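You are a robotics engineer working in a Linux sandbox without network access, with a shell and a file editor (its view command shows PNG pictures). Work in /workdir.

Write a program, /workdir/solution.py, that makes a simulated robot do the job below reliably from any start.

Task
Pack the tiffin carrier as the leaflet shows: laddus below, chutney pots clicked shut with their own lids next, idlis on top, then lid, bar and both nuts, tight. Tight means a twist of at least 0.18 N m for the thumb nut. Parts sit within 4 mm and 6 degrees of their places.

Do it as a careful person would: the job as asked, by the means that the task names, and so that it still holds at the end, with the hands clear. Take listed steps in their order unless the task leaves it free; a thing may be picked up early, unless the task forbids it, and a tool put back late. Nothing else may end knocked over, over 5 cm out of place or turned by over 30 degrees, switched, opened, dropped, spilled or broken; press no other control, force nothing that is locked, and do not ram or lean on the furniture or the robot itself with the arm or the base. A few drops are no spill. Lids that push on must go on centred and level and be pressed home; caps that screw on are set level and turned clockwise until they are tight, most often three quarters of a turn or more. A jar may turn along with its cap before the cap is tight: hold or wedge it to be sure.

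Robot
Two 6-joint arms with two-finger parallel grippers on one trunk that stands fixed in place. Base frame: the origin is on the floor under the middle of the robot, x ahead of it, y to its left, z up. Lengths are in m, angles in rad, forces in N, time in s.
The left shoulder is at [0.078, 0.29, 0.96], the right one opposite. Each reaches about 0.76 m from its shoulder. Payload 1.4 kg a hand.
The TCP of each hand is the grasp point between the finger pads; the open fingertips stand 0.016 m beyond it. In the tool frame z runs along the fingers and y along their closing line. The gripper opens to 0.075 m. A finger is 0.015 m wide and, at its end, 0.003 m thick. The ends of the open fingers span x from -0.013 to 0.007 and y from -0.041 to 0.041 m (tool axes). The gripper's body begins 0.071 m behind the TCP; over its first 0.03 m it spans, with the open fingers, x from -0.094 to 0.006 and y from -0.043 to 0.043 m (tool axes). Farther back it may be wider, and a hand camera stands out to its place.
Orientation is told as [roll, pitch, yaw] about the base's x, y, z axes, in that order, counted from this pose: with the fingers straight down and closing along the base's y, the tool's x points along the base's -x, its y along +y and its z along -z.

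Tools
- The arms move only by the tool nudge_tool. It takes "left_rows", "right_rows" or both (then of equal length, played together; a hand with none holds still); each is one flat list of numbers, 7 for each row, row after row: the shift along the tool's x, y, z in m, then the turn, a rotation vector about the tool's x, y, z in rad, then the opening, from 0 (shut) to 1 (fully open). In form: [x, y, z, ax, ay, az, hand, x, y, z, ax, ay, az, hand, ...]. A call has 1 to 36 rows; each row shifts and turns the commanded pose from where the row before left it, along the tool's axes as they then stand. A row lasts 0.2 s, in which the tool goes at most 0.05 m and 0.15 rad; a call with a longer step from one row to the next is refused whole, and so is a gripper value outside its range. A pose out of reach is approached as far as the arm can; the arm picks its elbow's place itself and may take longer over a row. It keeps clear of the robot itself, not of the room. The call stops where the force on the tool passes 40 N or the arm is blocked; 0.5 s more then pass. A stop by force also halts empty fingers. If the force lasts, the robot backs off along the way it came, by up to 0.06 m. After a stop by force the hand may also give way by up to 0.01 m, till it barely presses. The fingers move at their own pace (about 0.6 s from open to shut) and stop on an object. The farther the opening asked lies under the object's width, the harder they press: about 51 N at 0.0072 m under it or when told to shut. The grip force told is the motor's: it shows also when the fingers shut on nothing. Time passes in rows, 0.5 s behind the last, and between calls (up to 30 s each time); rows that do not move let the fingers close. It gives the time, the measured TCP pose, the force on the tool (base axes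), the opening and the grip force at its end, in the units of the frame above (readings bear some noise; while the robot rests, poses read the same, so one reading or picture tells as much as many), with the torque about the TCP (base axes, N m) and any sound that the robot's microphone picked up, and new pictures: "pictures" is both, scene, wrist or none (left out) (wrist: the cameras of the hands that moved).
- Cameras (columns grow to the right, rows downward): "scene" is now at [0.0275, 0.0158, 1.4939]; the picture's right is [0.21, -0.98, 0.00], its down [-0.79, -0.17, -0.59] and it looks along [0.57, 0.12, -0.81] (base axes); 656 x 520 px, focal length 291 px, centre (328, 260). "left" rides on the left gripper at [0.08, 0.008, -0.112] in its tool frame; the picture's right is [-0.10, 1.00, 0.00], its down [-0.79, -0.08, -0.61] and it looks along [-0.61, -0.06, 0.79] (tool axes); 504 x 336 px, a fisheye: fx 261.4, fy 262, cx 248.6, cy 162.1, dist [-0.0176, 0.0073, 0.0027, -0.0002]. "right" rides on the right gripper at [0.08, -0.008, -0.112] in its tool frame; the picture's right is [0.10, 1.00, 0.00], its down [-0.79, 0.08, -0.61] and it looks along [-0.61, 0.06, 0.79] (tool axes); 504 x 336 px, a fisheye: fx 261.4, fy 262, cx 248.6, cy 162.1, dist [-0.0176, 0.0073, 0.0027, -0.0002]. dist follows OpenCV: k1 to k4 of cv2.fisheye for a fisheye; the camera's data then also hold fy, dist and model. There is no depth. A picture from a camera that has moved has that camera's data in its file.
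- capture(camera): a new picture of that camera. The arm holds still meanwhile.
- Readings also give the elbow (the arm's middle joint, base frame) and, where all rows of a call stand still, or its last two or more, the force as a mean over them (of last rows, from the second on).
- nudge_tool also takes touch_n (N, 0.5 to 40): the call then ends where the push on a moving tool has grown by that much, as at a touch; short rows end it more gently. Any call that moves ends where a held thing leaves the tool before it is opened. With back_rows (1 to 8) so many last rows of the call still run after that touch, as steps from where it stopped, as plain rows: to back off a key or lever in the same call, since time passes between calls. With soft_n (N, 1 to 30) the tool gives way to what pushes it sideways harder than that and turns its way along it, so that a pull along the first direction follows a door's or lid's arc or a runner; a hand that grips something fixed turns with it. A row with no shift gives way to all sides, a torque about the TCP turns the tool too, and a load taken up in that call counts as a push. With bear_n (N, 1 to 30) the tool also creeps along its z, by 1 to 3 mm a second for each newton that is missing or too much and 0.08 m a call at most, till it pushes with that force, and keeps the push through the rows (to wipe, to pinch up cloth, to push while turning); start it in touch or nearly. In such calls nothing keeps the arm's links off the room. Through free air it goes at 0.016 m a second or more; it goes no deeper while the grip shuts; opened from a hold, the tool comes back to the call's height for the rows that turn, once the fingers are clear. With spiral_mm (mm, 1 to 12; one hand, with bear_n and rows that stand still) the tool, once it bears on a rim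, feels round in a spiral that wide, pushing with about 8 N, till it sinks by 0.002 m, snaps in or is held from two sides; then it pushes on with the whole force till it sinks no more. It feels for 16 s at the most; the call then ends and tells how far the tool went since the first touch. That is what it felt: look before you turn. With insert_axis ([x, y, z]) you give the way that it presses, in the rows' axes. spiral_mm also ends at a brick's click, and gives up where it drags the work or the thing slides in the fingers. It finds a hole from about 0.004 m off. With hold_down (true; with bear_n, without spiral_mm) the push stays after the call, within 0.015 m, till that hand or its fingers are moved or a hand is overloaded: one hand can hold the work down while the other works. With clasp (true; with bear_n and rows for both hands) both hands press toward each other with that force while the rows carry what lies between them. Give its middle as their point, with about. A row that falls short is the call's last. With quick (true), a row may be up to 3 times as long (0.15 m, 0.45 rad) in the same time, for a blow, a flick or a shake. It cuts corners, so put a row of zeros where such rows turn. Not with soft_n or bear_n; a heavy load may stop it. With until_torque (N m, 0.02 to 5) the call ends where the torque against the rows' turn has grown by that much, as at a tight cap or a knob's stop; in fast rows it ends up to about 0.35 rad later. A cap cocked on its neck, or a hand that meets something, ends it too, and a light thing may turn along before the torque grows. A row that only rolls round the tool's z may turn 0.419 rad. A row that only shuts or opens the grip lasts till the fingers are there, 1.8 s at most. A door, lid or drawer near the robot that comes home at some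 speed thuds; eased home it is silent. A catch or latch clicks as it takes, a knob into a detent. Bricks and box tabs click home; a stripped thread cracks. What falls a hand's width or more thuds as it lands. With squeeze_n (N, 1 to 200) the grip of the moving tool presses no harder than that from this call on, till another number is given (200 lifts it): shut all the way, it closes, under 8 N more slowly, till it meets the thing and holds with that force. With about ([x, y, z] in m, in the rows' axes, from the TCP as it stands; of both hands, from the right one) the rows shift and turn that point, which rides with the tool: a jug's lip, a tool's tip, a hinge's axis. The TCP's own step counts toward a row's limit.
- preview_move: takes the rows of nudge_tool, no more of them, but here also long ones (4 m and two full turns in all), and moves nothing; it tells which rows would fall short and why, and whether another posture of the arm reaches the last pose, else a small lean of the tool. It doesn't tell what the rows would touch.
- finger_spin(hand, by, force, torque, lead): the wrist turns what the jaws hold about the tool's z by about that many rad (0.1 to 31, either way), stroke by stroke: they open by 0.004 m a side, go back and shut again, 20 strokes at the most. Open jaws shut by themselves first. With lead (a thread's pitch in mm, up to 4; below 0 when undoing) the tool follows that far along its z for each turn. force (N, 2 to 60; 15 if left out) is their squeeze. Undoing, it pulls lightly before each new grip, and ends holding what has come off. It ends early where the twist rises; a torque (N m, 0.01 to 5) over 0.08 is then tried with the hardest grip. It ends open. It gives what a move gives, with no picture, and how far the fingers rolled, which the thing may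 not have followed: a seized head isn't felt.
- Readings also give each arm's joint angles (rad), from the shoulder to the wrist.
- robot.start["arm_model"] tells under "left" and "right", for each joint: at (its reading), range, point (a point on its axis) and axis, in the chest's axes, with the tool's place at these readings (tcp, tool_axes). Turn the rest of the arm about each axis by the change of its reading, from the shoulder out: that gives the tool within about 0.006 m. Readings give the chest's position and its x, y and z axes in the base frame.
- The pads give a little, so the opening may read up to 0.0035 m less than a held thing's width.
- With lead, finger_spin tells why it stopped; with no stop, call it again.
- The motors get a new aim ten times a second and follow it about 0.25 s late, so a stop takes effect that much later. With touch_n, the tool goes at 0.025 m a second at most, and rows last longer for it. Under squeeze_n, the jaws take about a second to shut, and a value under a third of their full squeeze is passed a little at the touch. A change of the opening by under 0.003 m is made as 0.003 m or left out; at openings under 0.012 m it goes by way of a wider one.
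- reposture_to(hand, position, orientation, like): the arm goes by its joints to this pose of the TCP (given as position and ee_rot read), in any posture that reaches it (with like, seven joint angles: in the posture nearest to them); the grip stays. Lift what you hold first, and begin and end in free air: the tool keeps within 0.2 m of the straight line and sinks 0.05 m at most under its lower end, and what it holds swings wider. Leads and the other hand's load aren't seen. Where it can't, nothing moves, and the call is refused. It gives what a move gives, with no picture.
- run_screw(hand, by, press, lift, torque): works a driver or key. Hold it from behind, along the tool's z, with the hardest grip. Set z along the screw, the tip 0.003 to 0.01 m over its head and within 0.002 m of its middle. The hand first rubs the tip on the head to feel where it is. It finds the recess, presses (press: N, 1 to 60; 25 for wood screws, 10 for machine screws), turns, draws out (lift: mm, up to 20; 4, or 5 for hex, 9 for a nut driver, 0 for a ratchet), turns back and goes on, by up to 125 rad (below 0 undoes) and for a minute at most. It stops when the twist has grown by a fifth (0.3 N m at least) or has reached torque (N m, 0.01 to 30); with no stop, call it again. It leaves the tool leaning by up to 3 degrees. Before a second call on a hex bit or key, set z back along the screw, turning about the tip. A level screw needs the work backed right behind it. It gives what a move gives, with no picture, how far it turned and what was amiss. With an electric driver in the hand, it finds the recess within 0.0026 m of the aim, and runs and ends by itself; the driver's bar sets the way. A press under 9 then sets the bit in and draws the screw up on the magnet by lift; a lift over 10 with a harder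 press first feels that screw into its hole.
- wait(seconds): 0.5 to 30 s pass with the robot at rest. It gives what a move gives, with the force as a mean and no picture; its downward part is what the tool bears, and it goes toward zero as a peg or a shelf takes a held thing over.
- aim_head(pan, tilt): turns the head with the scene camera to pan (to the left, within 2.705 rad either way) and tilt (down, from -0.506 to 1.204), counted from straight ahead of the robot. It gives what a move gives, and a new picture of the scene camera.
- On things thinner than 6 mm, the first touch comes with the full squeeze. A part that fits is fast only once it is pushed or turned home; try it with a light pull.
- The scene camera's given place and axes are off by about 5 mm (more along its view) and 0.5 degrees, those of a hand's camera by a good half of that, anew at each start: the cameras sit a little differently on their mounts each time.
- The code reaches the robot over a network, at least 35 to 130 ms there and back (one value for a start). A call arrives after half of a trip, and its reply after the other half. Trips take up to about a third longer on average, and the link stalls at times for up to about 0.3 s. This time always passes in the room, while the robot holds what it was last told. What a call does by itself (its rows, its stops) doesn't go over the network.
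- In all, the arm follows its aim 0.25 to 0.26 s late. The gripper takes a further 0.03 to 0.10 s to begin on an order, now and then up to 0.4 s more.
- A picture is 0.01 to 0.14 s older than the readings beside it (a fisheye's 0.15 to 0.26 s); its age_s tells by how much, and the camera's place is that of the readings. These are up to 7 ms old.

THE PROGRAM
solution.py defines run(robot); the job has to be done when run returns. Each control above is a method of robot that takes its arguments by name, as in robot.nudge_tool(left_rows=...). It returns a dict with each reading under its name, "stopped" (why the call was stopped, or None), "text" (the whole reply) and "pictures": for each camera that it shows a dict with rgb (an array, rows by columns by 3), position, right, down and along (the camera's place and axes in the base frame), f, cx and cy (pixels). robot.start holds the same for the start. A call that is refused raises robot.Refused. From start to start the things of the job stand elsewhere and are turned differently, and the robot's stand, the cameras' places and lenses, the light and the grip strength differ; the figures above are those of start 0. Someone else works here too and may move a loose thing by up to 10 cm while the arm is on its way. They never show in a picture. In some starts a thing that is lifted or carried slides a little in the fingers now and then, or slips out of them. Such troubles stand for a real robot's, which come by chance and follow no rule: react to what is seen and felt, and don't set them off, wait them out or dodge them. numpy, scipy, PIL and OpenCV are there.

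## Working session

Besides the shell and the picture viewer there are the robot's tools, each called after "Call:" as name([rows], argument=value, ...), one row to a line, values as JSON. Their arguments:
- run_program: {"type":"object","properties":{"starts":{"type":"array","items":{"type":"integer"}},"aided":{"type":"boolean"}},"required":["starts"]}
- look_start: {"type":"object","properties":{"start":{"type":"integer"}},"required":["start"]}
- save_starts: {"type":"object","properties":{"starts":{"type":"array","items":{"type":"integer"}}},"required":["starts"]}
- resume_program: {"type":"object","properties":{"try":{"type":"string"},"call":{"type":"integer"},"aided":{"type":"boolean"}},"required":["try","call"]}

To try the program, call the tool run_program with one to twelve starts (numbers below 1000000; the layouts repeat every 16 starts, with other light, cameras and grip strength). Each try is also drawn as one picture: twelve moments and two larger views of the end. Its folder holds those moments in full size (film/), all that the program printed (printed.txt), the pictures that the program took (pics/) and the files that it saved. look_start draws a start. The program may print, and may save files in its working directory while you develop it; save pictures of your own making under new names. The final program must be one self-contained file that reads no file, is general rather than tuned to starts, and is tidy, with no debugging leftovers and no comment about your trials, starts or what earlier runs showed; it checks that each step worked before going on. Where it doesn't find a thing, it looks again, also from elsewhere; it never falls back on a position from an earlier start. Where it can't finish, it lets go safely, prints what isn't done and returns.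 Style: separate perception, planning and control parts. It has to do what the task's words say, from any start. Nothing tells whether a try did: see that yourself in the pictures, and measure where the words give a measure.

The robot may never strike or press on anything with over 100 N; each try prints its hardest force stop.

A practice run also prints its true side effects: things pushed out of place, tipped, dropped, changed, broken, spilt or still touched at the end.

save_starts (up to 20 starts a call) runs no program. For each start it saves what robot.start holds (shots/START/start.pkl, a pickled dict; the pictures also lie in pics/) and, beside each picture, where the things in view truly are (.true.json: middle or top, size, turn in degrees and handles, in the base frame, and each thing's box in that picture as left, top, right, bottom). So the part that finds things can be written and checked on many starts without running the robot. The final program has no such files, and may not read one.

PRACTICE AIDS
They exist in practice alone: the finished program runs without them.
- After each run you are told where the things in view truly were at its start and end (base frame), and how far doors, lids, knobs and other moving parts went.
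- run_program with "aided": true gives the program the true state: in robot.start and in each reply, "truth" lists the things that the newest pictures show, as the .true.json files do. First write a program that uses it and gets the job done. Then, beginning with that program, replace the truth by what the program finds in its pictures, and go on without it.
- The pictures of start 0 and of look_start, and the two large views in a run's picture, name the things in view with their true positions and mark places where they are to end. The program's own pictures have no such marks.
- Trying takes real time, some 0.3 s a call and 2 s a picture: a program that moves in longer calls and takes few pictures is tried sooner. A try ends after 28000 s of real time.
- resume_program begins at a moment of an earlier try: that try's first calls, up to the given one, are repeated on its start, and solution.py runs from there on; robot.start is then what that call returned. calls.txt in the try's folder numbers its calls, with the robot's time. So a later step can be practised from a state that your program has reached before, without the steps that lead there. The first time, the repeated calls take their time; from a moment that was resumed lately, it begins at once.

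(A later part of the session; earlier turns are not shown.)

```bash
cd /workdir; cat src/g_control.py
```

```text
# =====================================================================================
# Control. The joints are soft and stick: long moves lead each joint by its friction,
# and the last millimetre is made with short pulses.
# =====================================================================================

STIFFNESS = np.array([80.0, 80.0, 80.0, 10.0, 10.0, 10.0])
LAG = np.array([0.0, 0.0, 0.0, 0.08, 0.08, 0.08])
ROW_TIME, MOST_ROWS, ROW_DIGITS = 0.2, 36, 4
JOINT_SETS = grid(*[[0, 1]] * 6)[1:]


class Friction:
    """Learns for each joint how far its aim must lead it: a bias, and a band to either side."""

    def __init__(self, kin):
        self.kin = kin
        self.state = np.zeros((6, 2))
        self.doubt = np.tile(np.eye(2) * 0.005 ** 2, (6, 1, 1))
        self.stick = np.zeros((6, 3))       # what a pulse needs on top of that, by its direction

    def band(self, q):
        torques = np.abs(self.kin.weight_torques(q))
        return np.array([0.008, 0.005, 0.010, 0.019, 0.019, 0.015]) + torques * [0, 0.0022, 0.001, 0.004, 0.004, 0]

    def lead(self, q, side):
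        return self.state[:, 0] + side * (self.band(q) + self.state[:, 1])

    def pulse(self, q, step):
        side = np.sign(step)
        return self.lead(q, 1.1 * side) + side * self.stick[np.arange(6), side.astype(int)] + step / 0.9

    def learn_move(self, q, side, lead, travel):
        self.doubt += np.diag([(0.0003 + 0.002 * travel) ** 2, (0.0002 + 0.0015 * travel) ** 2])
        self.stick *= np.exp(-20 * travel)
        H = np.stack([np.ones(6), side], 1)
        spread = np.einsum("jab,jb->ja", self.doubt, H)
        gain = spread / ((spread * H).sum(1) + 0.002 ** 2)[:, None] * np.abs(side)[:, None]
        self.state += gain * np.clip(lead - self.lead(q, side), -0.008, 0.008)[:, None]
        self.doubt -= gain[:, :, None] * spread[:, None, :]

    def learn_pulse(self, step, moved):
        side = np.sign(step)
        short = side * (step - moved)
        short = np.where(side * moved < 0.4 * np.abs(step), np.maximum(short, 0.0025), short)
        index = np.arange(6), side.astype(int)
        self.stick[index] = np.clip(self.stick[index] + 0.55 * np.abs(side) * np.clip(short, -0.006, 0.006), -0.012, 0.014)


class Tolerance:
    """How exactly a point that rides with the hand is to be placed."""

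    def __init__(self, across, height, lean, yaw, down=-EZ):
        self.limits = np.array([across, across, height, lean, lean, yaw])
        self.weights = np.diag(1 / self.limits)
        self.weights[:2, 2] = down[:2] / across

    def along(self, down):
        """The same, for a point that will go on down at a slant."""
        return Tolerance(*self.limits[[0, 2, 3, 5]], down)

    def error(self, at, goal, point):
        shift = apply(goal, point) - apply(at, point)
        return self.weights @ np.r_[shift, turn_vector(goal[:3, :3] @ at[:3, :3].T)]

    def allows(self, at, goal, point):
        error = self.error(at, goal, point)
        return max(np.hypot(*error[:2]), *np.abs(error[2:])) < 1


class Hand:
    def __init__(self, robot, world, planner, name):
        self.robot, self.world, self.planner, self.name = robot, world, planner, name
        self.arm = world.arms[name]
        self.friction = Friction(self.arm.kin)
        self.aim = self.arm.q       # joint angles of the commanded pose
        self.rounding = np.eye(4)   # by which the commanded pose differs from that of the aim
        self.in_step = False        # whether aim is known to be what the robot was told
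        self.opening = MAX_OPENING  # as commanded
        self.squeeze = FULL_SQUEEZE
        self.reply = robot.start
        self.clicked = False        # whether a lid has been heard to snap shut
        self.way_out = None         # height to which the hand must rise before it goes anywhere else

    @property
    def at(self):
        return self.arm.tool()

    @property
    def width(self):
        return self.arm.opening

    @property
    def held(self):
        return next((thing for thing in self.world.things if thing.holder == self.name), None)

    # ---- calls ----

    def take_readings(self, reply, way=()):
        self.reply = reply
        self.clicked |= "snap" in reply["text"]
        for name, arm in self.world.arms.items():
            arm.read(reply, way if name == self.name else ())

    def synchronise(self):
        """Makes the commanded pose a known one: where the hand is."""
        T = self.arm.kin.tool(self.arm.q)
        c = [float(v) for v in hand_coordinates(T)]
        self.aim, self.rounding = self.arm.q, np.eye(4)
        try:
            self.take_readings(self.robot.reposture_to(hand=self.name, position=c[:3], orientation=c[3:],
                                                       like=[float(v) for v in np.insert(self.arm.q, 2, 0.0)]))
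            self.in_step = True
        except self.robot.Refused:
            self.in_step = False

    def send(self, aims, way=(), **options):
        """Plays joint aims, one a row. Raises a Setback if the robot stops short."""
        limits, rows, last, rounding = self.arm.kin.limits, [], self.aim, self.rounding
        for aim in np.clip(aims, limits[:, 0] + 0.003, limits[:, 1] - 0.003):
            distance, angle = gap(*self.arm.kin.tool(np.array([last, aim])))
            count = int(max(distance / 0.046, angle / 0.138)) + 1
            between = np.linspace(last, aim, count + 1)
            T = self.arm.kin.tool(between)
            for before, after, passed in zip(T, T[1:], between[1:]):
                row = np.round(move_of(inverse(before @ rounding) @ after), ROW_DIGITS)
                rounding = inverse(after) @ before @ rounding @ small_move(row)
                rows.append((row, passed, rounding))
            last = aim
        batches = np.array_split(np.arange(len(rows)), (len(rows) - 1) // MOST_ROWS + 1)
        for batch in batches:
            flat = [float(v) for i in batch for v in (*rows[i][0], self.opening / MAX_OPENING)]
            try:
                reply = self.robot.nudge_tool(**{self.name + "_rows": flat}, **options)
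            except self.robot.Refused as refusal:
                raise Setback(f"the {self.name} hand's move was refused: {refusal}")
            stopped = reply["stopped"] or ("commanded pose is now" in reply["text"] and "it fell short")
            self.take_readings(reply, way if batch is batches[-1] and not stopped else ())
            self.aim, self.rounding = rows[batch[-1]][1:]
            if stopped:
                self.aim, self.in_step = self.arm.q, False
                raise Stopped(f"the {self.name} hand was stopped: {stopped}")
            if self.has_lost_load():
                raise Setback(f"the {self.held} slipped out of the {self.name} hand")

    # ---- moves ----

    def exert(self, q, force, point):
        """Lead of the joints with which a point of the hand pushes with a force."""
        T, P, A = self.arm.kin.chain(q)
        lever = (T[..., :3, :3] @ point + T[..., :3, 3])[..., None, :] - P
        return (np.cross(lever, force) * A).sum(-1) / STIFFNESS

    def bearing_load(self, q):
        """Lead of the joints that carries what the hand holds."""
        thing = self.held
        return self.exert(q, thing.part.weight * EZ, thing.pose[:3, 3]) if thing else 0 * q

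    def relaxed(self, q):
        """The aim at which no joint strains against its friction."""
        return q + self.friction.lead(q, 0) + self.bearing_load(q)

    def joint_way(self, poses):
        """The readings that take the real hand through poses."""
        arm, way, flank = self.arm, [self.arm.q], self.arm.side
        for T in poses:
            flank = arm.side_after(flank, arm.solve(T, flank) - way[-1])
            way.append(arm.solve(T, flank))
            if arm.kin.slack(way[-1]) < -0.07:
                raise Setback(f"the {self.name} hand cannot reach that far")
        return np.array(way)

    def follow(self, poses, free=True):
        """Takes the real hand through poses, one a row; free says that it touches nothing."""
        self.follow_joints(self.joint_way(poses), free)

    def aims_along(self, way):
        """A smoothed way, the side toward which each joint moves on it, and the aims that lead along it."""
        way = np.vstack([way, way[-1], way[-1]])
        way[1:-1] = (way[:-2] + 2 * way[1:-1] + way[2:]) / 4
        steps, sides = np.diff(way, axis=0), [np.zeros(6)]
        for before, step in zip([steps[0], *steps], steps):
            turning = (before * sides[-1] > 0.003) & (step * sides[-1] < 0)
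            sides.append(np.clip(sides[-1] + np.where(turning, 0, step / 0.0015), -1, 1))
        way, sides = way[1:], np.array(sides[1:])
        return way, sides, way + self.friction.lead(way, sides) + self.bearing_load(way) + LAG * steps / ROW_TIME

    def follow_joints(self, way, free=True):
        before, (way, sides, aims) = self.arm.q, self.aims_along(way)
        steps = np.diff(way, axis=0, prepend=[before])
        self.send(np.vstack([aims, aims[-1], self.relaxed(way[-1])]), way[:-4])
        steady = (np.abs(sides[-7:].sum(0)) == len(sides[-7:])) & (np.abs(steps[-8:].sum(0)) > 0.006) & free
        self.friction.learn_move(self.arm.q, sides[-1] * steady, aims[-1] - self.bearing_load(way[-1]) - self.arm.q,
                                 min(np.linalg.norm(way[-1] - before), 1.0))

    def go(self, goal, pace=0.028):
        """Goes to a pose by a clear way."""
        if not self.in_step:
            self.synchronise()
        opening = max(self.width, self.opening)
        way = self.planner.route(self.name, self.arm.within_reach(goal), opening)
        self.follow(self.planner.timed(self.name, way, opening, pace))

    def straight(self, goal, pace=0.012, free=True):
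        way = np.array([hand_coordinates(self.at), hand_coordinates(self.arm.within_reach(goal))])
        self.follow(self.planner.timed(self.name, way, self.width, pace), free)

    def swing(self, point):
        """How a point of the hand moves with the shoulder's pitch."""
        T, P, A = self.arm.kin.chain(self.arm.q)
        return np.cross(A[1], apply(T, point) - P[1])

    def dip(self, depth, point):
        """Lowers a point of the hand by the shoulder alone, so that the other joints stay where they are."""
        steps = np.linspace(0, -depth / self.swing(point)[2], int(abs(depth) / 0.002) + 2)
        self.follow_joints(self.arm.q + steps[:, None] * np.eye(6)[1], False)

    def before_dip(self, goal, depth, point):
        """The pose from which a dip of this depth leads to a goal."""
        _, P, A = self.arm.kin.chain(self.arm.q)
        return turned_about(goal, P[1], A[1] * depth / self.swing(point)[2])

    def spin(self, angle, point, push=0.0, **options):
        """Turns the hand about the upright through one of its points, pushing down; it stays strained."""
        start, steps = self.at, np.r_[0.3, np.ones(int(abs(angle) / 0.125)), 0.5, 0.2]
        poses = [turned_about(start, apply(start, point), EZ * angle * t) for t in np.cumsum(steps) / steps.sum()]
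        way, _, aims = self.aims_along(self.joint_way(poses))
        self.send(aims + self.exert(way, -EZ * push, point), way[:-3], **options)

    def twist(self, point):
        """Clockwise torque of the motors about the upright through a point of the hand, their friction included."""
        lever = -self.at[:3, :3] @ point
        return self.reply[self.name + "_torque"][2] + np.cross(lever, self.reply[self.name + "_ft_force"])[2]

    def wind(self, point, step, count):
        """Turns clockwise about the upright through a point in small steps, and yields the twist after each."""
        start = self.at
        way = self.joint_way([turned_about(start, apply(start, point), -EZ * step * (i + 1)) for i in range(count)])
        for q in way[1:]:
            self.send([q + self.friction.lead(q, np.clip((q - way[0]) / 0.004, -1, 1))] * 2)
            yield self.twist(point)

    def relax(self):
        if not self.in_step:
            self.synchronise()
        self.send([self.relaxed(self.arm.q)])

    def pulse(self, step):
        """Moves joints by a few mrad; those whose step is zero stay put."""
        before = self.arm.q
        aim = before + self.friction.pulse(before, step) + self.bearing_load(before)
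        self.send([aim, aim, self.relaxed(before + step)])
        self.friction.learn_pulse(step, self.arm.q - before)

    def best_step(self, error, tolerance, point):
        """The pulse that leaves the least error, seeing that each joint that moves adds scatter."""
        arm = self.arm
        T, P, A = arm.kin.chain(arm.q)
        J = tolerance.weights @ np.vstack([np.cross(A, apply(T, point) - P).T, A.T])
        weights = (J ** 2).sum(0)
        Js = J * JOINT_SETS[:, None, :]
        steps = np.linalg.solve(Js.transpose(0, 2, 1) @ Js + np.diag(0.02 * weights), (error @ Js)[..., None])[..., 0]
        costs = (((error - steps @ J.T) ** 2).sum(1) + (weights * (0.0007 ** 2 * JOINT_SETS + (0.25 * steps) ** 2)).sum(1))
        step = np.clip(steps[costs.argmin()], -0.015, 0.015)
        return step + (arm.side_after(arm.side, np.sign(step)) - arm.side) * arm.errors[ArmModel.PLAY]

    def settle(self, goal, tolerance, point=np.zeros(3), tries=12):
        """Corrects the pose till a point of the hand is within the tolerance."""
        goal, stick, stuck = self.arm.within_reach(goal), self.friction.stick.copy(), 0
        while True:
            error = tolerance.error(self.at, goal, point)
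            if tolerance.allows(self.at, goal, point):
                return True
            if stuck == 2:
                self.friction.stick = stick
            if stuck == 2 or tries == 0:
                return False
            self.pulse(self.best_step(error, tolerance, point))
            left, tries = np.linalg.norm(tolerance.error(self.at, goal, point)), tries - 1
            stuck = stuck + 1 if left > max(0.8 * np.linalg.norm(error), 3) else 0

    def set_grip(self, opening, squeeze=FULL_SQUEEZE):
        if not self.in_step:
            self.synchronise()
        self.opening = float(np.clip(opening, 0.0, MAX_OPENING))
        options = {} if squeeze == self.squeeze else {"squeeze_n": squeeze}
        self.squeeze = squeeze
        self.send([self.aim] * 2, **options)

    def look(self, tries=1):
        picture = self.world.develop(self.name, self.robot.capture(camera=self.name)["pictures"][self.name])
        self.world.observe(picture, tries)
        return picture

    # ---- holding ----

    def bringing(self, T):
        """The pose of the hand that brings what it holds to T."""
        return T @ inverse(self.held.pose)

    def has_lost_load(self):
        return bool(self.held) and self.width < 0.4 * self.held.part.width

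    def grips(self, part):
        return max(part.width - 0.006, 0.4 * part.width) < self.width < part.width + 0.004

    def shut_on(self, thing, hold):
        """Shuts the fingers, which draws the thing to their middle."""
        self.set_grip(0.0, thing.part.squeeze)
        if not self.grips(thing.part):
            raise Setback(f"the {self.name} hand did not get hold of the {thing}")
        thing.home = thing.home if thing.packed else thing.pose
        thing.packed = isinstance(thing.part, Frame)
        self.world.hand_over(thing, self.name)
        thing.pose = shifted(thing.pose, -EY * (thing.pose @ hold)[1, 3])
        self.world.loosen([thing], np.array([0.0004, 0.001, 0.0004, 0.03, 0.015, 0.03]), self.at)

    def let_go(self):
        """Opens the fingers; where they are hemmed in, a little higher up, so that they do not wedge."""
        thing = self.held
        opening = max(self.width, thing.part.width) + thing.part.release
        self.world.hand_over(thing, None)
        self.relax()
        for _ in range(4):
            self.set_grip(opening, self.squeeze)
            if self.width > opening - 0.0007:
                return
            self.set_grip(min(self.width - 0.001, opening - 0.003), self.squeeze)
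            self.rise(0.004)

    def rise(self, height):
        self.straight(shifted(self.at, EZ * height))

    def come_out(self):
        """Rises from where the hand has reached into."""
        if not self.in_step:
            self.synchronise()
        if self.way_out is not None:
            if self.opening == 0 and self.width > 0.003 and not self.held:
                self.relax()
                self.set_grip(self.width + 0.012, self.squeeze)
            self.rise(max(self.way_out - self.at[2, 3], 0.003))
            self.way_out = None

    def press(self, force, point):
        """Pushes down with a point of the hand and eases off again."""
        q = self.arm.q
        leads = np.array([self.exert(q, -EZ * force * share, point) for share in (0.15, 0.3, 0.5, 0.7, 0.85, 1, 1, 1, 0.6, 0.3, 0)])
        self.send(self.relaxed(q) + leads)
```

```bash
cd /workdir; cat src/i_steps.py
```

```text
# =====================================================================================
# Handling: picking things up, fitting them, and making good what goes wrong.
# =====================================================================================

COARSE = Tolerance(0.003, 0.01, 0.05, 0.06)
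ROUGH = Tolerance(0.002, 0.005, 0.03, 0.04)
FAIR = Tolerance(0.0009, 0.0012, 0.025, 0.02)
LOOSE = Tolerance(0.001, 0.0012, 0.04, 0.1)
CLOSE = Tolerance(0.0007, 0.0015, 0.025, 0.008)
CENTRED = Tolerance(0.0005, 0.0015, 0.025, 0.1)


class Handler(Surveyor):
    def __init__(self, robot):
        super().__init__(robot)
        self.busy = self.hands["right"]     # the hand that is at work
        self.goal = None                    # of what it carries

    def use(self, name):
        """The hand for the next step; the other one makes way."""
        if self.busy.name != name:
            self.busy.come_out()
            self.park(self.busy)
            self.world.loosen(self.world.group(self.frame), on_level(0.002, 0.01))
        self.busy = self.hands[name]
        return self.busy

    # ---- keeping track ----

    def look(self, hand, tries=1):
        """Takes a picture; what is not where it should be is looked for near there."""
        world, load = self.world, hand.held
        if load and load.part.period:
            world.loosen([load], SLIDE, hand.at)
        picture = hand.look(tries)
        if load and load.share < CLEAR_SHARE:
            world.regain(picture, load, 5 * SLIDE, hand.at)
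        for thing in world.things:
            if thing.sight == "missed" and not (thing.packed or thing.holder or isinstance(thing.part, Tray)):
                world.refind(picture, thing)
        return picture

    def locate(self, hand, thing):
        """Looks round for a thing, first from where it would show best if it had stayed put."""
        views = self.planner.poses_facing(hand.name, thing.pose[:3, 3], (0.17, 0.27), hand.opening)
        view = self.planner.clearest(hand.name, views[:30], [thing], hand.opening)
        if view is not None:
            hand.go(view)
            self.look(hand, 3)
            if thing.sight == "seen":
                return
        places = [(thing.pose[:3, 3], 4)] + [(other.pose[:3, 3], 3) for other in (self.trays[hand.name], self.frame)]
        for place, count in places:
            for picture in self.tour(hand, place + 0.02 * EZ, (0.22, 0.36), count):
                if thing.sight == "seen" or self.world.refind(picture, thing, 0.2, place):
                    return
        raise Missing(thing)

    def confirm(self, hand, thing, place):
        """Makes sure that a thing still stands at this place."""
        self.look(hand)
        distance, angle = gap(place, thing.pose)
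        if thing.sight == "missed":
            raise Missing(thing)
        if distance > 0.008 or thing.part.period and angle > 0.12:
            raise Setback(f"the {thing} has been moved")

    def carrier(self):
        return [thing for thing in self.world.things if thing.packed and not thing.covered]

    def hover(self, hand, place, seen=False):
        """Goes to a pose over the carrier, which place() works out, and makes sure that the carrier is there."""
        hand.come_out()
        hand.go(place(), 0.02 if hand.held else 0.028)
        self.look(hand, 2)
        wide = [thing for thing in self.carrier() if thing.part.radius > 0.05]
        if not (seen or any(thing.sight == "seen" for thing in wide)):
            self.locate(hand, max(wide, key=lambda thing: thing.pose[2, 3]))
            hand.go(place(), 0.02)
            self.look(hand, 2)
        hand.way_out = hand.at[2, 3]

    # ---- picking up and putting down ----

    def pick(self, hand, thing, hold, lift):
        place = thing.pose
        hand.come_out()
        hand.opening = thing.opening
        hand.go(shifted(place @ hold, EZ * (lift if thing.packed and not thing.part.period else HOVER)))
        self.confirm(hand, thing, place)
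        hand.way_out = hand.at[2, 3]
        hand.settle(shifted(thing.pose @ hold, EZ * (hand.at - thing.pose @ hold)[2, 3]), COARSE, tries=2)
        hand.straight(shifted(thing.pose @ hold, EZ * 0.001))
        hand.settle(thing.pose @ hold, FAIR, tries=6)
        self.confirm(hand, thing, place)
        if thing.packed:
            hand.way_out = hand.at[2, 3] + lift
        hand.shut_on(thing, hold)
        hand.come_out()
        self.look(hand, 2)

    def fetch(self, hand, things, goals):
        """Picks up one of these things, unless the hand has one; gives it and its goal."""
        if not hand.held:
            self.pick(hand, *self.planner.best_hold(hand.name, things, goals)[1:], goals[0].lift)
        self.goal = self.planner.best_goal(hand.name, hand.held, goals)
        return hand.held, self.goal

    def approach(self, hand, goal):
        """Carries a thing to above its goal; with a wide one, by way of a pose from which the carrier shows."""
        def place():
            return hand.bringing(goal.above(goal.lift))

        seen = False
        if hand.held.part.radius > 0.05:
            shifts = [r * heading(a) + z * EZ for r, z in ((0.05, 0.005), (0.08, 0.01)) for a in np.arange(12) * np.pi / 6]
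            view = self.planner.clearest(hand.name, np.array([shifted(place(), by) for by in shifts]), self.carrier(), hand.width)
            if view is not None:
                hand.go(view, 0.02)
                self.look(hand, 2)
                seen = any(thing.sight == "seen" for thing in self.carrier())
        self.hover(hand, place, seen)
        hand.settle(place(), ROUGH, hand.held.pose[:3, 3], 4)

    def height(self, thing, goal, points=np.zeros((1, 3))):
        """How high the highest of these points of a thing stands over its place at the goal."""
        return (apply(inverse(goal.pose) @ self.world.where(thing), points) - points)[..., 2].max()

    def dip_through(self, hand, goal, height, before, beyond, tolerance, point):
        """Takes exact aim with a held thing from a little farther up, and dips it through a height over its goal."""
        def start():
            return hand.before_dip(hand.bringing(goal.above(height)), before, point)

        tolerance = tolerance.along(-hand.swing(point) / hand.swing(point)[2])
        hand.straight(start())
        for _ in range(3):
            self.look(hand, 3)
            if tolerance.allows(hand.at, start(), point):
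                break
            hand.settle(start(), tolerance, point)
        if hand.held.sight == "missed":
            raise Setback(f"the {hand.held} has shifted in the fingers")
        hand.dip((apply(hand.at, point) - apply(hand.bringing(goal.above(height)), point))[2] + beyond, point)

    def enter(self, hand, goal, mouth, holes):
        """Brings the holes of a held part over the rods' tips, which it meets this high over its goal."""
        thing, part, misses = hand.held, hand.held.part, []
        point, tolerance = apply(thing.pose, holes.mean(0)), CLOSE if part.period else CENTRED
        view = unit((inverse(goal.pose) @ hand.at)[:3, 0] * [1, 1, 0])
        for _ in range(10):
            aim = goal.moved(pose(p=next_try(misses, part.catch, view)))
            self.world.loosen([self.frame], on_level(0.0004, 0.004) * isinstance(part, Nut))
            self.dip_through(hand, aim, mouth, part.sight, 0.0085, tolerance, point)
            self.look(hand)
            if 0.0025 < mouth - self.height(thing, goal, holes) < 0.006:
                hand.dip(0.004, point)
                self.look(hand)
            if mouth - self.height(thing, goal, holes) > 0.0055:
                return
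            misses.append(apply(inverse(goal.pose) @ self.world.where(thing), holes.mean(0)))
            hand.dip(-0.008 - part.sight, point)
        raise Setback(f"the {thing} does not go onto the rods")

    def lower(self, hand, goal, tolerance, overshoot):
        """Takes a held thing straight down to its goal."""
        thing = hand.held
        hand.straight(hand.bringing(goal.above(0.007)), free=False)
        self.look(hand)
        hand.settle(hand.bringing(goal.above(0.006)), tolerance, thing.pose[:3, 3], 8)
        hand.straight(hand.bringing(goal.above(-overshoot)), 0.004, free=False)

    def leave(self, hand, goal, spread, drop=0.004):
        """Lets go of a thing that is no higher than this over its goal, and looks where it has come to rest."""
        thing = hand.held
        if self.height(thing, goal) > drop:
            raise Setback(f"the {thing} does not go all the way down")
        hand.let_go()
        self.world.put(thing, goal.pose, spread, goal.base)
        self.world.loosen(self.world.group(self.frame), on_level(0.0005, 0.004))
        hand.come_out()
        picture = self.look(hand, 2)
        if thing.sight != "seen":
            self.world.regain(picture, thing, 2.5 * spread)
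        if thing.sight != "seen":
            self.locate(hand, thing)

    def approve(self, thing, goal):
        """Counts a thing as packed for good, if it sits at its goal."""
        off = move_of(inverse(goal.pose) @ thing.pose)
        if np.hypot(*off[:2]) > thing.part.play or abs(off[2]) > 0.75 * thing.part.play or np.hypot(*off[3:5]) > 0.08:
            raise Setback(f"the {thing} does not sit right")
        thing.done = True

    def set_down(self, hand, goal):
        """Sets what the hand holds on the table or a tray."""
        thing = hand.held
        hand.go(hand.bringing(goal.above(goal.lift)), 0.016)
        self.look(hand, 2)
        hand.way_out = hand.at[2, 3] + 0.02
        self.lower(hand, goal, ROUGH, 0.002)
        hand.let_go()
        self.world.set_down(thing)
        hand.come_out()
        self.locate(hand, thing)

    def put_back(self, hand):
        self.goal = None
        self.set_down(hand, self.planner.best_goal(hand.name, hand.held, [Goal(None, hand.held.home, HOVER)]))

    # ---- setbacks ----

    def recover(self, setback, let_go):
        """Gets the hands into the open, finds again what has gone missing, and puts a load back if told to."""
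        hand, goal, missing = self.busy, self.goal, getattr(setback, "thing", None)
        if hand.has_lost_load():
            missing = hand.held
            if goal and goal.base and np.hypot(*(self.world.where(missing) - goal.pose)[:2, 3]) < 0.015:
                self.world.put(missing, goal.pose, np.array([0.003, 0.003, 0.003, 0.03, 0.03, 0.0]), goal.base)
            else:
                self.world.set_down(missing)
        for each in self.hands.values():
            each.come_out()
        if missing and not missing.holder:
            self.locate(hand, missing)
        elif hand.held and let_go:
            self.put_back(hand)

    def persist(self, step, *arguments, tries=7):
        """Does a step, and tries it again after setbacks; every other time with a fresh hold."""
        setback = None
        for attempt in range(tries):
            try:
                if setback:
                    self.recover(setback, attempt % 2 == 0)
                return step(*arguments)
            except Setback as latest:
                print(latest)
                setback = latest
        raise setback

    def withdraw(self):
        """Puts back what a hand still holds, or else opens it low over where that came from, and parks both hands."""
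        def clear():
            self.recover(None, True)
            for hand in (self.busy, self.hands[other_hand(self.busy.name)]):
                self.park(hand)

        def give_up():
            hand = self.busy
            if hand.held:
                hand.go(hand.bringing(shifted(hand.held.home, 0.003 * EZ)), 0.012)
                hand.let_go()
            for hand in self.hands.values():
                hand.set_grip(MAX_OPENING if hand.way_out is None else hand.width + 0.012)
                hand.rise(0.05)

        for attempt in (clear, clear, clear, give_up):
            try:
                return attempt()
            except Exception as trouble:
                print(f"the hands are not clear: {trouble}")
```

```bash
cd /workdir; for s in 10 11 12 13 14 15 16 22; do echo "== $s"; grep -n -E "^STEP 2[4-8]|not to be seen|GAVE|ALL DONE|stopped|farther" runs/024_start$s/log.txt | cut -c1-170 | head -16; done
```

```text
== 10
325:[268]    >> nudge_tool stopped in row 9 (right hand): the held thing left the tool; the commanded pose is now the measured one ['stopped in row 9 (right hand): the he
326:[268] the right hand was stopped: stopped in row 9 (right hand): the held thing left the tool; the commanded pose is now the measured one
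870:[805]    >> nudge_tool stopped in row 11 (right hand): the torque grew by the amount asked; the commanded pose is now the measured one ['stopped in row 11 (right hand
882:[816]    >> nudge_tool stopped in row 18 (right hand): the torque grew by the amount asked; the commanded pose is now the measured one ['stopped in row 18 (right hand
902:[843] the nut is not to be seen
922:[872] the nut is not to be seen
966:[926] the nut is not to be seen
983:[941] the nut is not to be seen
998:[953] the nut is not to be seen
1014:[965] the nut is not to be seen
1029:[977] the nut is not to be seen
1045:[989] the nut is not to be seen
1061:[1001] the nut is not to be seen
== 11
927:[867]    >> nudge_tool stopped in row 4 (right hand): the torque grew by the amount asked; the commanded pose is now the measured one ['stopped in row 4 (right hand):
955:[900]    >> nudge_tool stopped in row 3 (right hand): the torque grew by the amount asked; the commanded pose is now the measured one ['stopped in row 3 (right hand):
977:[928] the nut is not to be seen
1002:[956] the nut is not to be seen
1027:[985] the nut is not to be seen
1048:[1009]    >> nudge_tool stopped in row 8 (right hand): the arm was blocked (forearm on something outside); the commanded pose is now the measured one ['the right for
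1049:[1009] the right hand was stopped: stopped in row 8 (right hand): the arm was blocked (forearm on something outside); the commanded pose is now the measured one
1071:[1038] the nut is not to be seen
1092:[1066] the nut is not to be seen
1119:[1094] the nut is not to be seen
== 12
1018:[947]    >> nudge_tool stopped in row 25 (right hand): the torque grew by the amount asked; the commanded pose is now the measured one ['stopped in row 25 (right han
1039:[970]    >> nudge_tool stopped in row 25 (right hand): the torque grew by the amount asked; the commanded pose is now the measured one ['stopped in row 25 (right han
1059:[996] the nut is not to be seen
1081:[1024] the nut is not to be seen
1096:[1043]    >> nudge_tool stopped in row 3 (right hand): the force on the tool passed its limit at 40 N (the readings are from after the stop); the commanded pose is n
1097:[1043] the right hand was stopped: stopped in row 3 (right hand): the force on the tool passed its limit at 40 N (the readings are from after the stop); the commande
1116:[1071] the nut is not to be seen
1123:[1077] the nut is not to be seen
1125:[1077] the right hand's move was refused: row 1 steps farther than a row can; nothing moved
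1126:[1077] the right hand's move was refused: row 1 steps farther than a row can; nothing moved
1127:[1077] the hands are not clear: the right hand's move was refused: row 1 steps farther than a row can; nothing moved
1128:[1077] the hands are not clear: the right hand's move was refused: row 1 steps farther than a row can; nothing moved
1129:[1077] the hands are not clear: the right hand's move was refused: row 1 steps farther than a row can; nothing moved
1131:[1080] the hands are not clear: the right hand's move was refused: row 1 steps farther than a row can; nothing moved
== 13
867:[797]    >> nudge_tool stopped in row 6 (left hand): the torque grew by the amount asked; the commanded pose is now the measured one ['stopped in row 6 (left hand): t
875:[805]    >> nudge_tool stopped in row 3 (left hand): the torque grew by the amount asked; the commanded pose is now the measured one ['stopped in row 3 (left hand): t
886:[815]    >> nudge_tool stopped in row 3 (left hand): the torque grew by the amount asked; the commanded pose is now the measured one ['stopped in row 3 (left hand): t
906:[839] the nut is not to be seen
928:[867] the nut is not to be seen
948:[895] the nut is not to be seen
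983:[937] the nut is not to be seen
1013:[968] the nut is not to be seen
1038:[999] the nut is not to be seen
1053:[1016] the nut is not to be seen
1100:[1071] the right hand's move was refused: row 7 steps farther than a row can; nothing moved
1102:[1074] the right hand's move was refused: row 8 steps farther than a row can; nothing moved
1103:[1074] the right hand's move was refused: row 9 steps farther than a row can; nothing moved
1104:[1074] the right hand's move was refused: row 9 steps farther than a row can; nothing moved
1105:[1074] the right hand's move was refused: row 6 steps farther than a row can; nothing moved
1106:[1074] the right hand's move was refused: row 6 steps farther than a row can; nothing moved
== 14
805:[725]    >> nudge_tool stopped in row 12 (right hand): the torque grew by the amount asked; the commanded pose is now the measured one ['stopped in row 12 (right hand
834:[762]    >> nudge_tool stopped in row 18 (right hand): the torque grew by the amount asked; the commanded pose is now the measured one ['stopped in row 18 (right hand
922:[855] the nut is not to be seen
945:[886] the nut is not to be seen
967:[914] the nut is not to be seen
1000:[947] the nut is not to be seen
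1053:[1007] the nut is not to be seen
1071:[1020] the nut is not to be seen
1106:[1046] the nut is not to be seen
1131:[1079]    >> nudge_tool stopped in row 12 (left hand): the held thing left the tool; the commanded pose is now the measured one ['stopped in row 12 (left hand): the 
1132:[1079] the left hand was stopped: stopped in row 12 (left hand): the held thing left the tool; the commanded pose is now the measured one
1159:[1109] the lid is not to be seen
1183:[1133] the lid is not to be seen
== 15
962:[917]    >> nudge_tool stopped in row 7 (right hand): the torque grew by the amount asked; the commanded pose is now the measured one ['stopped in row 7 (right hand):
994:[956]    >> nudge_tool stopped in row 3 (right hand): the torque grew by the amount asked; the commanded pose is now the measured one ['stopped in row 3 (right hand):
1017:[982] the nut is not to be seen
1036:[1010] the nut is not to be seen
1058:[1041] the nut is not to be seen
== 16
943:[875]    >> nudge_tool stopped in row 12 (left hand): the torque grew by the amount asked; the commanded pose is now the measured one ['stopped in row 12 (left hand):
954:[885]    >> nudge_tool stopped in row 5 (left hand): the torque grew by the amount asked; the commanded pose is now the measured one ['stopped in row 5 (left hand): t
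== 22
1153:[1061]    >> nudge_tool stopped in row 13 (right hand): the torque grew by the amount asked; the commanded pose is now the measured one ['stopped in row 13 (right ha
1164:[1071]    >> nudge_tool stopped in row 3 (right hand): the torque grew by the amount asked; the commanded pose is now the measured one ['stopped in row 3 (right hand
```

```bash
cd /workdir; sed -n 876,930p runs/024_start10/log.txt | cut -c1-260; echo; sed -n 880,912p runs/024_start13/log.txt | cut -c1-260
```

```text
[810]   move r 23 [262.  70. 967.] err [0.1 1.1 0.8] 0.3deg dq [ 2.  1. -5. -0.  3.  0.] bend 0.81 F [-0.2, 1.1, 1.0] w 36.8
[811] look r cam 0.3mm 0.03deg tra:100 bar:90 lid:81
[812]   move r 7 [260.  70. 934.] err [-1.6  1.8  3.3] 0.7deg dq [ 4. -4. -6.  4. -3. -4.] bend 0.97 F [2.0, 1.7, 1.1] w 36.8
[813] look r cam 0.4mm 0.11deg tra:100 bar:71 nut!0 lid:76
[814]      pulse [0.  8.2 0.  0.  6.6 6.4] got [ 1.5  6.5  0.1  1.7 10.8  7.4]
[814]   settle True 1 pulses [ 0.8 -1.2 -3.2 -6.8  1.1 -6.2] -> [ 0.   0.4 -0.8  6.3  5.7 -0.5]
[816]    >> nudge_tool stopped in row 18 (right hand): the torque grew by the amount asked; the commanded pose is now the measured one ['stopped in row 18 (right hand): the torque grew by the amount asked; the commanded pose is now the measured one']
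[816]   spin -1.95 of -3.15 err [-2.3 -0.6 -1.2] twist -0.22 w 24.8 ['167.6', '166.8']
[816] CHECKPOINT 25
[816] TRUE frame [311.  32.] -37.0| tin(2,1,z9,y0) tin(2,1,z54,y0) tin(1,1,z99,y0) lid(1,1,z144,y0) laddu(-20,-20,z13,t5) idli(-21,-22,z105) laddu(-22,24,z14,t2) idli(23,21,z105) laddu(26,23,z13,t5) idli(-22,22,z105) laddu(25,-21,z14,t2) idli(22,-29,z105) pot(
[816] STEP 26 tightening the right nut
[820]   move r 8 [252.  67. 965.] err [-1.  -0.9 -2.4] 0.5deg dq [ 1.  3.  5.  1.  1. -0.] bend 0.96 F [1.0, 1.2, 0.0] w 36.8
[821]   move r 20 [ 210. -300. 1000.] err [ 0.1  0.3 -0. ] 0.3deg dq [ 4. -4.  2. -3.  3.  5.] bend 1.75 F [-2.2, 1.1, -2.1] w 36.8
[825]   move l 41 [260.  72. 968.] err [1.3 0.  1.8] 0.5deg dq [-3.  1. -8.  4.  0.  5.] bend 1.45 F [-1.3, 2.6, -1.6] w 37.4
[826] look l cam 0.5mm 0.05deg tra:100 bar:79(0.9,0.5) nut:76(2.3,0.5) nut:83(1.7,0.5) lid:79(1.0,0.5)
[827]   move l 7 [260.  75. 931.] err [0.2 0.7 0.2] 0.2deg dq [-2. -0. -0.  3. -1. -6.] bend 1.59 F [-1.4, -0.2, -0.4] w 37.4
[828] look l cam 0.3mm 0.07deg bar:68 nut:54 nut:87 lid:79
[828]   settle True 0 pulses [ 0.1 -0.6 -0.5 -1.6 -0.8 -0.9] -> [ 0.1 -0.6 -0.5 -1.6 -0.8 -0.9]
[832]    >> nudge_tool None ['right hand out of reach, approached as far as the arm can: row 25 (row 25: the arm would meet the other arm; short by 0.006 m and 0.035 rad)']
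[832]   move r 30 [376. -42. 946.] err [  6.2 -27.2 -18.1] 7.2deg dq [ -63.  -62.  168. -111.   -4.   64.] bend 1.03 F [-9.0, -6.5, -2.6] w 36.8
[833] look r cam 0.3mm 0.14deg tra:88 nut:72(2.9,0.9) lid:85(3.8,0.9)
[834]   move r 9 [374. -41. 904.] err [  7.  -27.  -25.6] 6.0deg dq [-51.  -8. 114. -78.  25.  44.] bend 1.14 F [0.8, 1.3, 0.3] w 36.8
[835] look r cam 0.6mm 0.08deg tra:100 nut:64(2.0,0.2) lid!0(1.8,0.2)
[836]      pulse [ 15.6 -15.  -14.9  -6.3 -15.5   0. ] got [-31.9 -30.6  84.  -74.4 -13.9  27.6]
[837]      pulse [ 15.6 -15.  -14.9  -5.4 -15.   15. ] got [-22.2 -24.9  88.2 -62.5 -10.5  58.7]
[837]   settle False 2 pulses [ -4.7  27.7  26.2  43.9 -15.5  97.5] -> [ -1.7  50.3  47.3  21.7 -35.6 234.1]
[843] the nut is not to be seen
[846]   move l 8 [260.  75. 970.] err [ 0.1 -0.1  1.2] 0.2deg dq [ 1. -2. -2.  2.  2. -0.] bend 1.46 F [0.2, 0.8, -0.7] w 36.8
[847]   move r 13 [ 346. -139.  928.] err [ -6.8 -23.9 -18.5] 5.1deg dq [-53. -29. 118. -57.  -0.  28.] bend 1.36 F [-1.1, -1.1, 0.1] w 0.0
[847]   LOCATE nut
[848]   move r 13 [346. -57. 952.] err [  0.6 -22.6 -26.9] 6.7deg dq [-36.   4.  80. -27.  36.  49.] bend 1.61 F [2.1, 2.6, 1.1] w 0.0
[849] look r cam 0.7mm 0.06deg tra:100 bar:71(1.0,0.7) nut:89(1.5,0.8) nut:50(1.0,0.8) lid:89(1.3,0.8)
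[850]   move r 18 [ 186. -307.  992.] err [-24.4  -6.8  -7.9] 5.6deg dq [-41. -60.  79.  22.  23.  45.] bend 1.83 F [1.5, 0.7, -0.3] w 0.0
[853]   move l 3 [260.  73. 966.] err [ 0.7  0.1 -0.1] 0.3deg dq [-3.  0. -0. -1. -3. -7.] bend 1.47 F [0.6, 0.5, 0.0] w 36.8
[854] look l cam 0.3mm 0.14deg tra:100 bar:75(0.9,0.2) nut:85(1.1,0.2) nut:87(0.9,0.2) lid:72(1.2,0.2)
[855]   move l 7 [260.  74. 929.] err [ 0.8 -0.4 -2.1] 0.3deg dq [-2.  8. -1. -3. -2.  1.] bend 1.59 F [-0.9, 0.2, -0.3] w 36.8
[856] look l cam 0.2mm 0.01deg bar:69(1.1,0.1) nut:52(1.3,0.2) nut:87(1.0,0.2) lid:81(1.1,0.2)
[857]      pulse [-1.9 -7.2  0.   4.5  4.6  3.7] got [ 2.3 -2.7  0.3  1.8  4.8  7.9]
[857]   settle True 1 pulses [ 0.3  1.4  2.2 -0.6 -5.5 -4.4] -> [  0.6   0.9   1.3  -2.7  -3.  -10.8]
[861]   move r 31 [370. -32. 937.] err [  0.2 -18.  -27.4] 4.9deg dq [-40. -14. 132. -79. -15.  33.] bend 0.99 F [1.7, 0.2, -0.8] w 37.0
[862] look r cam 0.7mm 0.05deg tra:100 nut:69 lid:87
[863]   move r 7 [370. -39. 920.] err [  1.2 -25.   -9.9] 4.5deg dq [-40. -39.  99. -40.  20.  31.] bend 1.12 F [-3.2, -3.3, 3.5] w 37.0
[864] look r cam 0.1mm 0.06deg tra:96 bar!0(1.2,0.2) nut:68(1.3,0.2) lid!0(1.2,0.2)
[865]      pulse [ 15.6  -6.4 -14.9 -15.  -15.5 -14.9] got [-11.  -34.   55.1 -55.1 -18.7   2.4]
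[866]      pulse [ 15.6  -4.4 -14.9 -15.  -15.   -6.5] got [ -6.9 -29.6  48.4 -51.  -17.5   7.9]
[866]   settle False 2 pulses [-0.3 24.2  9.5 28.  -9.2 68.2] -> [ -1.4  23.4  10.8 -41.4  13.   93.1]
[872] the nut is not to be seen
[875]   move l 8 [259.  74. 966.] err [-0.3 -0.5  0.9] 0.2deg dq [ 3.  1. -5.  4.  2. -0.] bend 1.46 F [1.7, -0.2, 0.3] w 36.8
[876]   move r 8 [359. -83. 914.] err [ -3.9 -18.5 -22.2] 3.9deg dq [-34.  -7.  97. -53.   1.  20.] bend 1.36 F [-0.5, -0.6, 0.6] w 0.0
[876]   LOCATE nut
[877]   move r 25 [366. -68. 969.] err [ -2.4 -20.8 -26.8] 5.6deg dq [-44. -22. 130. -60.  12.  33.] bend 1.28 F [1.0, -0.4, -0.8] w 0.0
[878] look r cam 0.9mm 0.22deg tra:100 tra:100 bar!0(1.2,0.1) nut:70(1.3,0.1)
[879]   move r 16 [ 187. -304.  993.] err [-23.2  -4.3  -6.9] 4.4deg dq [-24. -44.  68.  29.  15.  28.] bend 1.82 F [-1.4, -0.5, -0.4] w 0.0
[882]   move l 5 [260.  74. 966.] err [ 0.4 -0.7  0.2] 0.3deg dq [ 1.  1. -2. -0.  0. -4.] bend 1.46 F [-0.7, 0.0, -0.6] w 36.8
[883] look l cam 0.2mm 0.03deg tra:100 bar:77 nut:83 nut:85 lid:80

[809]   move l 8 [259. 149. 971.] err [0.2 0.7 0.4] 0.4deg dq [-3. -8.  5. -5.  0. -0.] bend 1.71 F [-0.3, 1.8, -1.2] w 36.9
[810]   move l 13 [375.  74. 966.] err [0.8 1.5 0.4] 0.4deg dq [-7. -5.  6. -5. -5. -3.] bend 1.08 F [-0.9, 0.1, -1.0] w 36.9
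[811] look l cam 1.0mm 0.06deg tra:100 tra:100 nut:89(0.9,0.2) nut:67 bar:77 lid:95
[812]   move l 7 [374.  74. 930.] err [ 0.1  0.9 -1.2] 0.2deg dq [-1. -0.  5. -3.  3.  0.] bend 1.21 F [-1.7, 0.2, -1.2] w 36.9
[813] look l cam 0.7mm 0.05deg tra:100 nut:85(0.9,0.1) nut:52 bar!0 lid:74
[813]   settle True 0 pulses [ 0.3  0.1  1.4 -2.2 -0.1 -0.9] -> [ 0.3  0.1  1.4 -2.2 -0.1 -0.9]
[815]    >> nudge_tool stopped in row 3 (left hand): the torque grew by the amount asked; the commanded pose is now the measured one ['stopped in row 3 (left hand): the torque grew by the amount asked; the commanded pose is now the measured one']
[815]   spin -0.20 of -3.15 err [ 0.2 -0.3 -0.3] twist -0.27 w 24.7 ['167.5', '167.3']
[815] CHECKPOINT 25
[815] TRUE frame [320. 118.] -32.0| tin(0,0,z9,y1) tin(0,0,z54,y0) tin(0,0,z99,y1) lid(0,0,z144,y0) laddu(-22,23,z14,t2) idli(-23,-22,z105) laddu(23,-22,z14,t1) idli(24,24,z105) laddu(21,20,z12,t9) idli(-24,24,z105) laddu(-22,-23,z15,t1) idli(25,-22,z105) pot(
[815] STEP 26 tightening the right nut
[819]   move l 8 [375.  74. 964.] err [ 0.4  1.4 -1.7] 0.3deg dq [-4.  2.  4. -2.  0.  1.] bend 1.10 F [0.7, -0.2, -1.2] w 36.9
[820]   move l 14 [260. 149. 966.] err [ 0.1  0.4 -0.3] 0.2deg dq [-3.  2. -0.  1. -2. -2.] bend 1.71 F [0.2, -0.3, -0.3] w 36.9
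[821] look l cam 0.7mm 0.10deg tra:100 tra:100 nut:74 nut:83 bar:61 pot:90 lid:84
[822]   move l 7 [260. 148. 932.] err [ 0.4 -0.8  0.8] 0.2deg dq [ 2. -0. -3.  1. -0.  1.] bend 1.83 F [-0.1, -1.5, -0.9] w 36.9
[823] look l cam 0.4mm 0.12deg tra:97 tra:100 nut:57 nut:85 bar:59 pot:87 lid:62
[824]      pulse [ 0.   2.2  0.   2.7  5.1 -4.7] got [-0.6  2.8  0.2  4.1  4.2 -2.9]
[824]   settle True 1 pulses [-0.4  1.2 -0.6  2.8  1.3  5.1] -> [ 0.3 -0.1  0.1 -3.5 -3.3  6.5]
[828]    >> nudge_tool None ['right hand out of reach, approached as far as the arm can: row 24 (row 24: the arm would meet the other arm; short by 0.011 m and 0.052 rad)']
[828]   move r 28 [361.  43. 968.] err [-17.8 -27.9   1.4] 6.7deg dq [  -3. -209.  348. -162.   45.  113.] bend 0.81 F [-9.1, -9.9, -5.6] w 36.9
[829] look r cam 0.6mm 0.18deg tra:100 nut:71 bar!0 pot:82 lid:69
[830]   move r 9 [349.  45. 921.] err [-30.3 -25.2 -10.5] 5.9deg dq [  11. -146.  279. -104.   17.   94.] bend 0.97 F [-5.6, -5.1, -3.3] w 36.9
[831] look r cam 1.1mm 0.12deg tra:100 nut:73(1.3,0.2) bar:71(1.2,0.2) pot:68(1.2,0.2) lid:79(1.2,0.2)
[832]      pulse [-10.7  15.1 -15.5 -15.    0.  -15.3] got [  3.6 -80.8 179.9 -86.3   5.8  66.9]
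[833]      pulse [  0.    0.  -15.5 -15.    0.  -15.3] got [ 14.4 -83.2 137.1 -62.9   5.8  65.9]
[833]   settle False 2 pulses [ 33.3  25.9   8.7  51.3 -49.2  75.4] -> [ 73.   54.8  24.1  87.2 -97.7 177.5]
[839] the nut is not to be seen
[842]   move l 8 [259. 149. 966.] err [-0.1  0.7  0.2] 0.2deg dq [-3.  0. -1.  3. -1. -0.] bend 1.70 F [1.9, -1.6, 0.4] w 36.5
[843]   move r 9 [217. -26. 973.] err [-31.2  -9.5   5.3] 4.9deg dq [ 46. -80.  79.   5.   5. 122.] bend 1.44 F [3.2, 0.5, 1.7] w 0.0
[843]   LOCATE nut
[844]   move r 24 [ 309.   21. 1026.] err [-25.3 -15.2  -5.5] 5.4deg dq [ 29. -80. 111.  22.  45.  92.] bend 1.12 F [-2.6, -3.8, -4.4] w 0.0
[845] look r cam 0.7mm 0.09deg tra:100 nut:91(0.8,0.2) nut:72(0.9,0.2) bar:70(0.8,0.2) lid:88(0.8,0.2)
[846]    >> nudge_tool None ['right hand out of reach, approached as far as the arm can: row 13 (row 13: joint 4 at its end (1 is at the shoulder); short by 0.025 m and 0.035 rad)']
```

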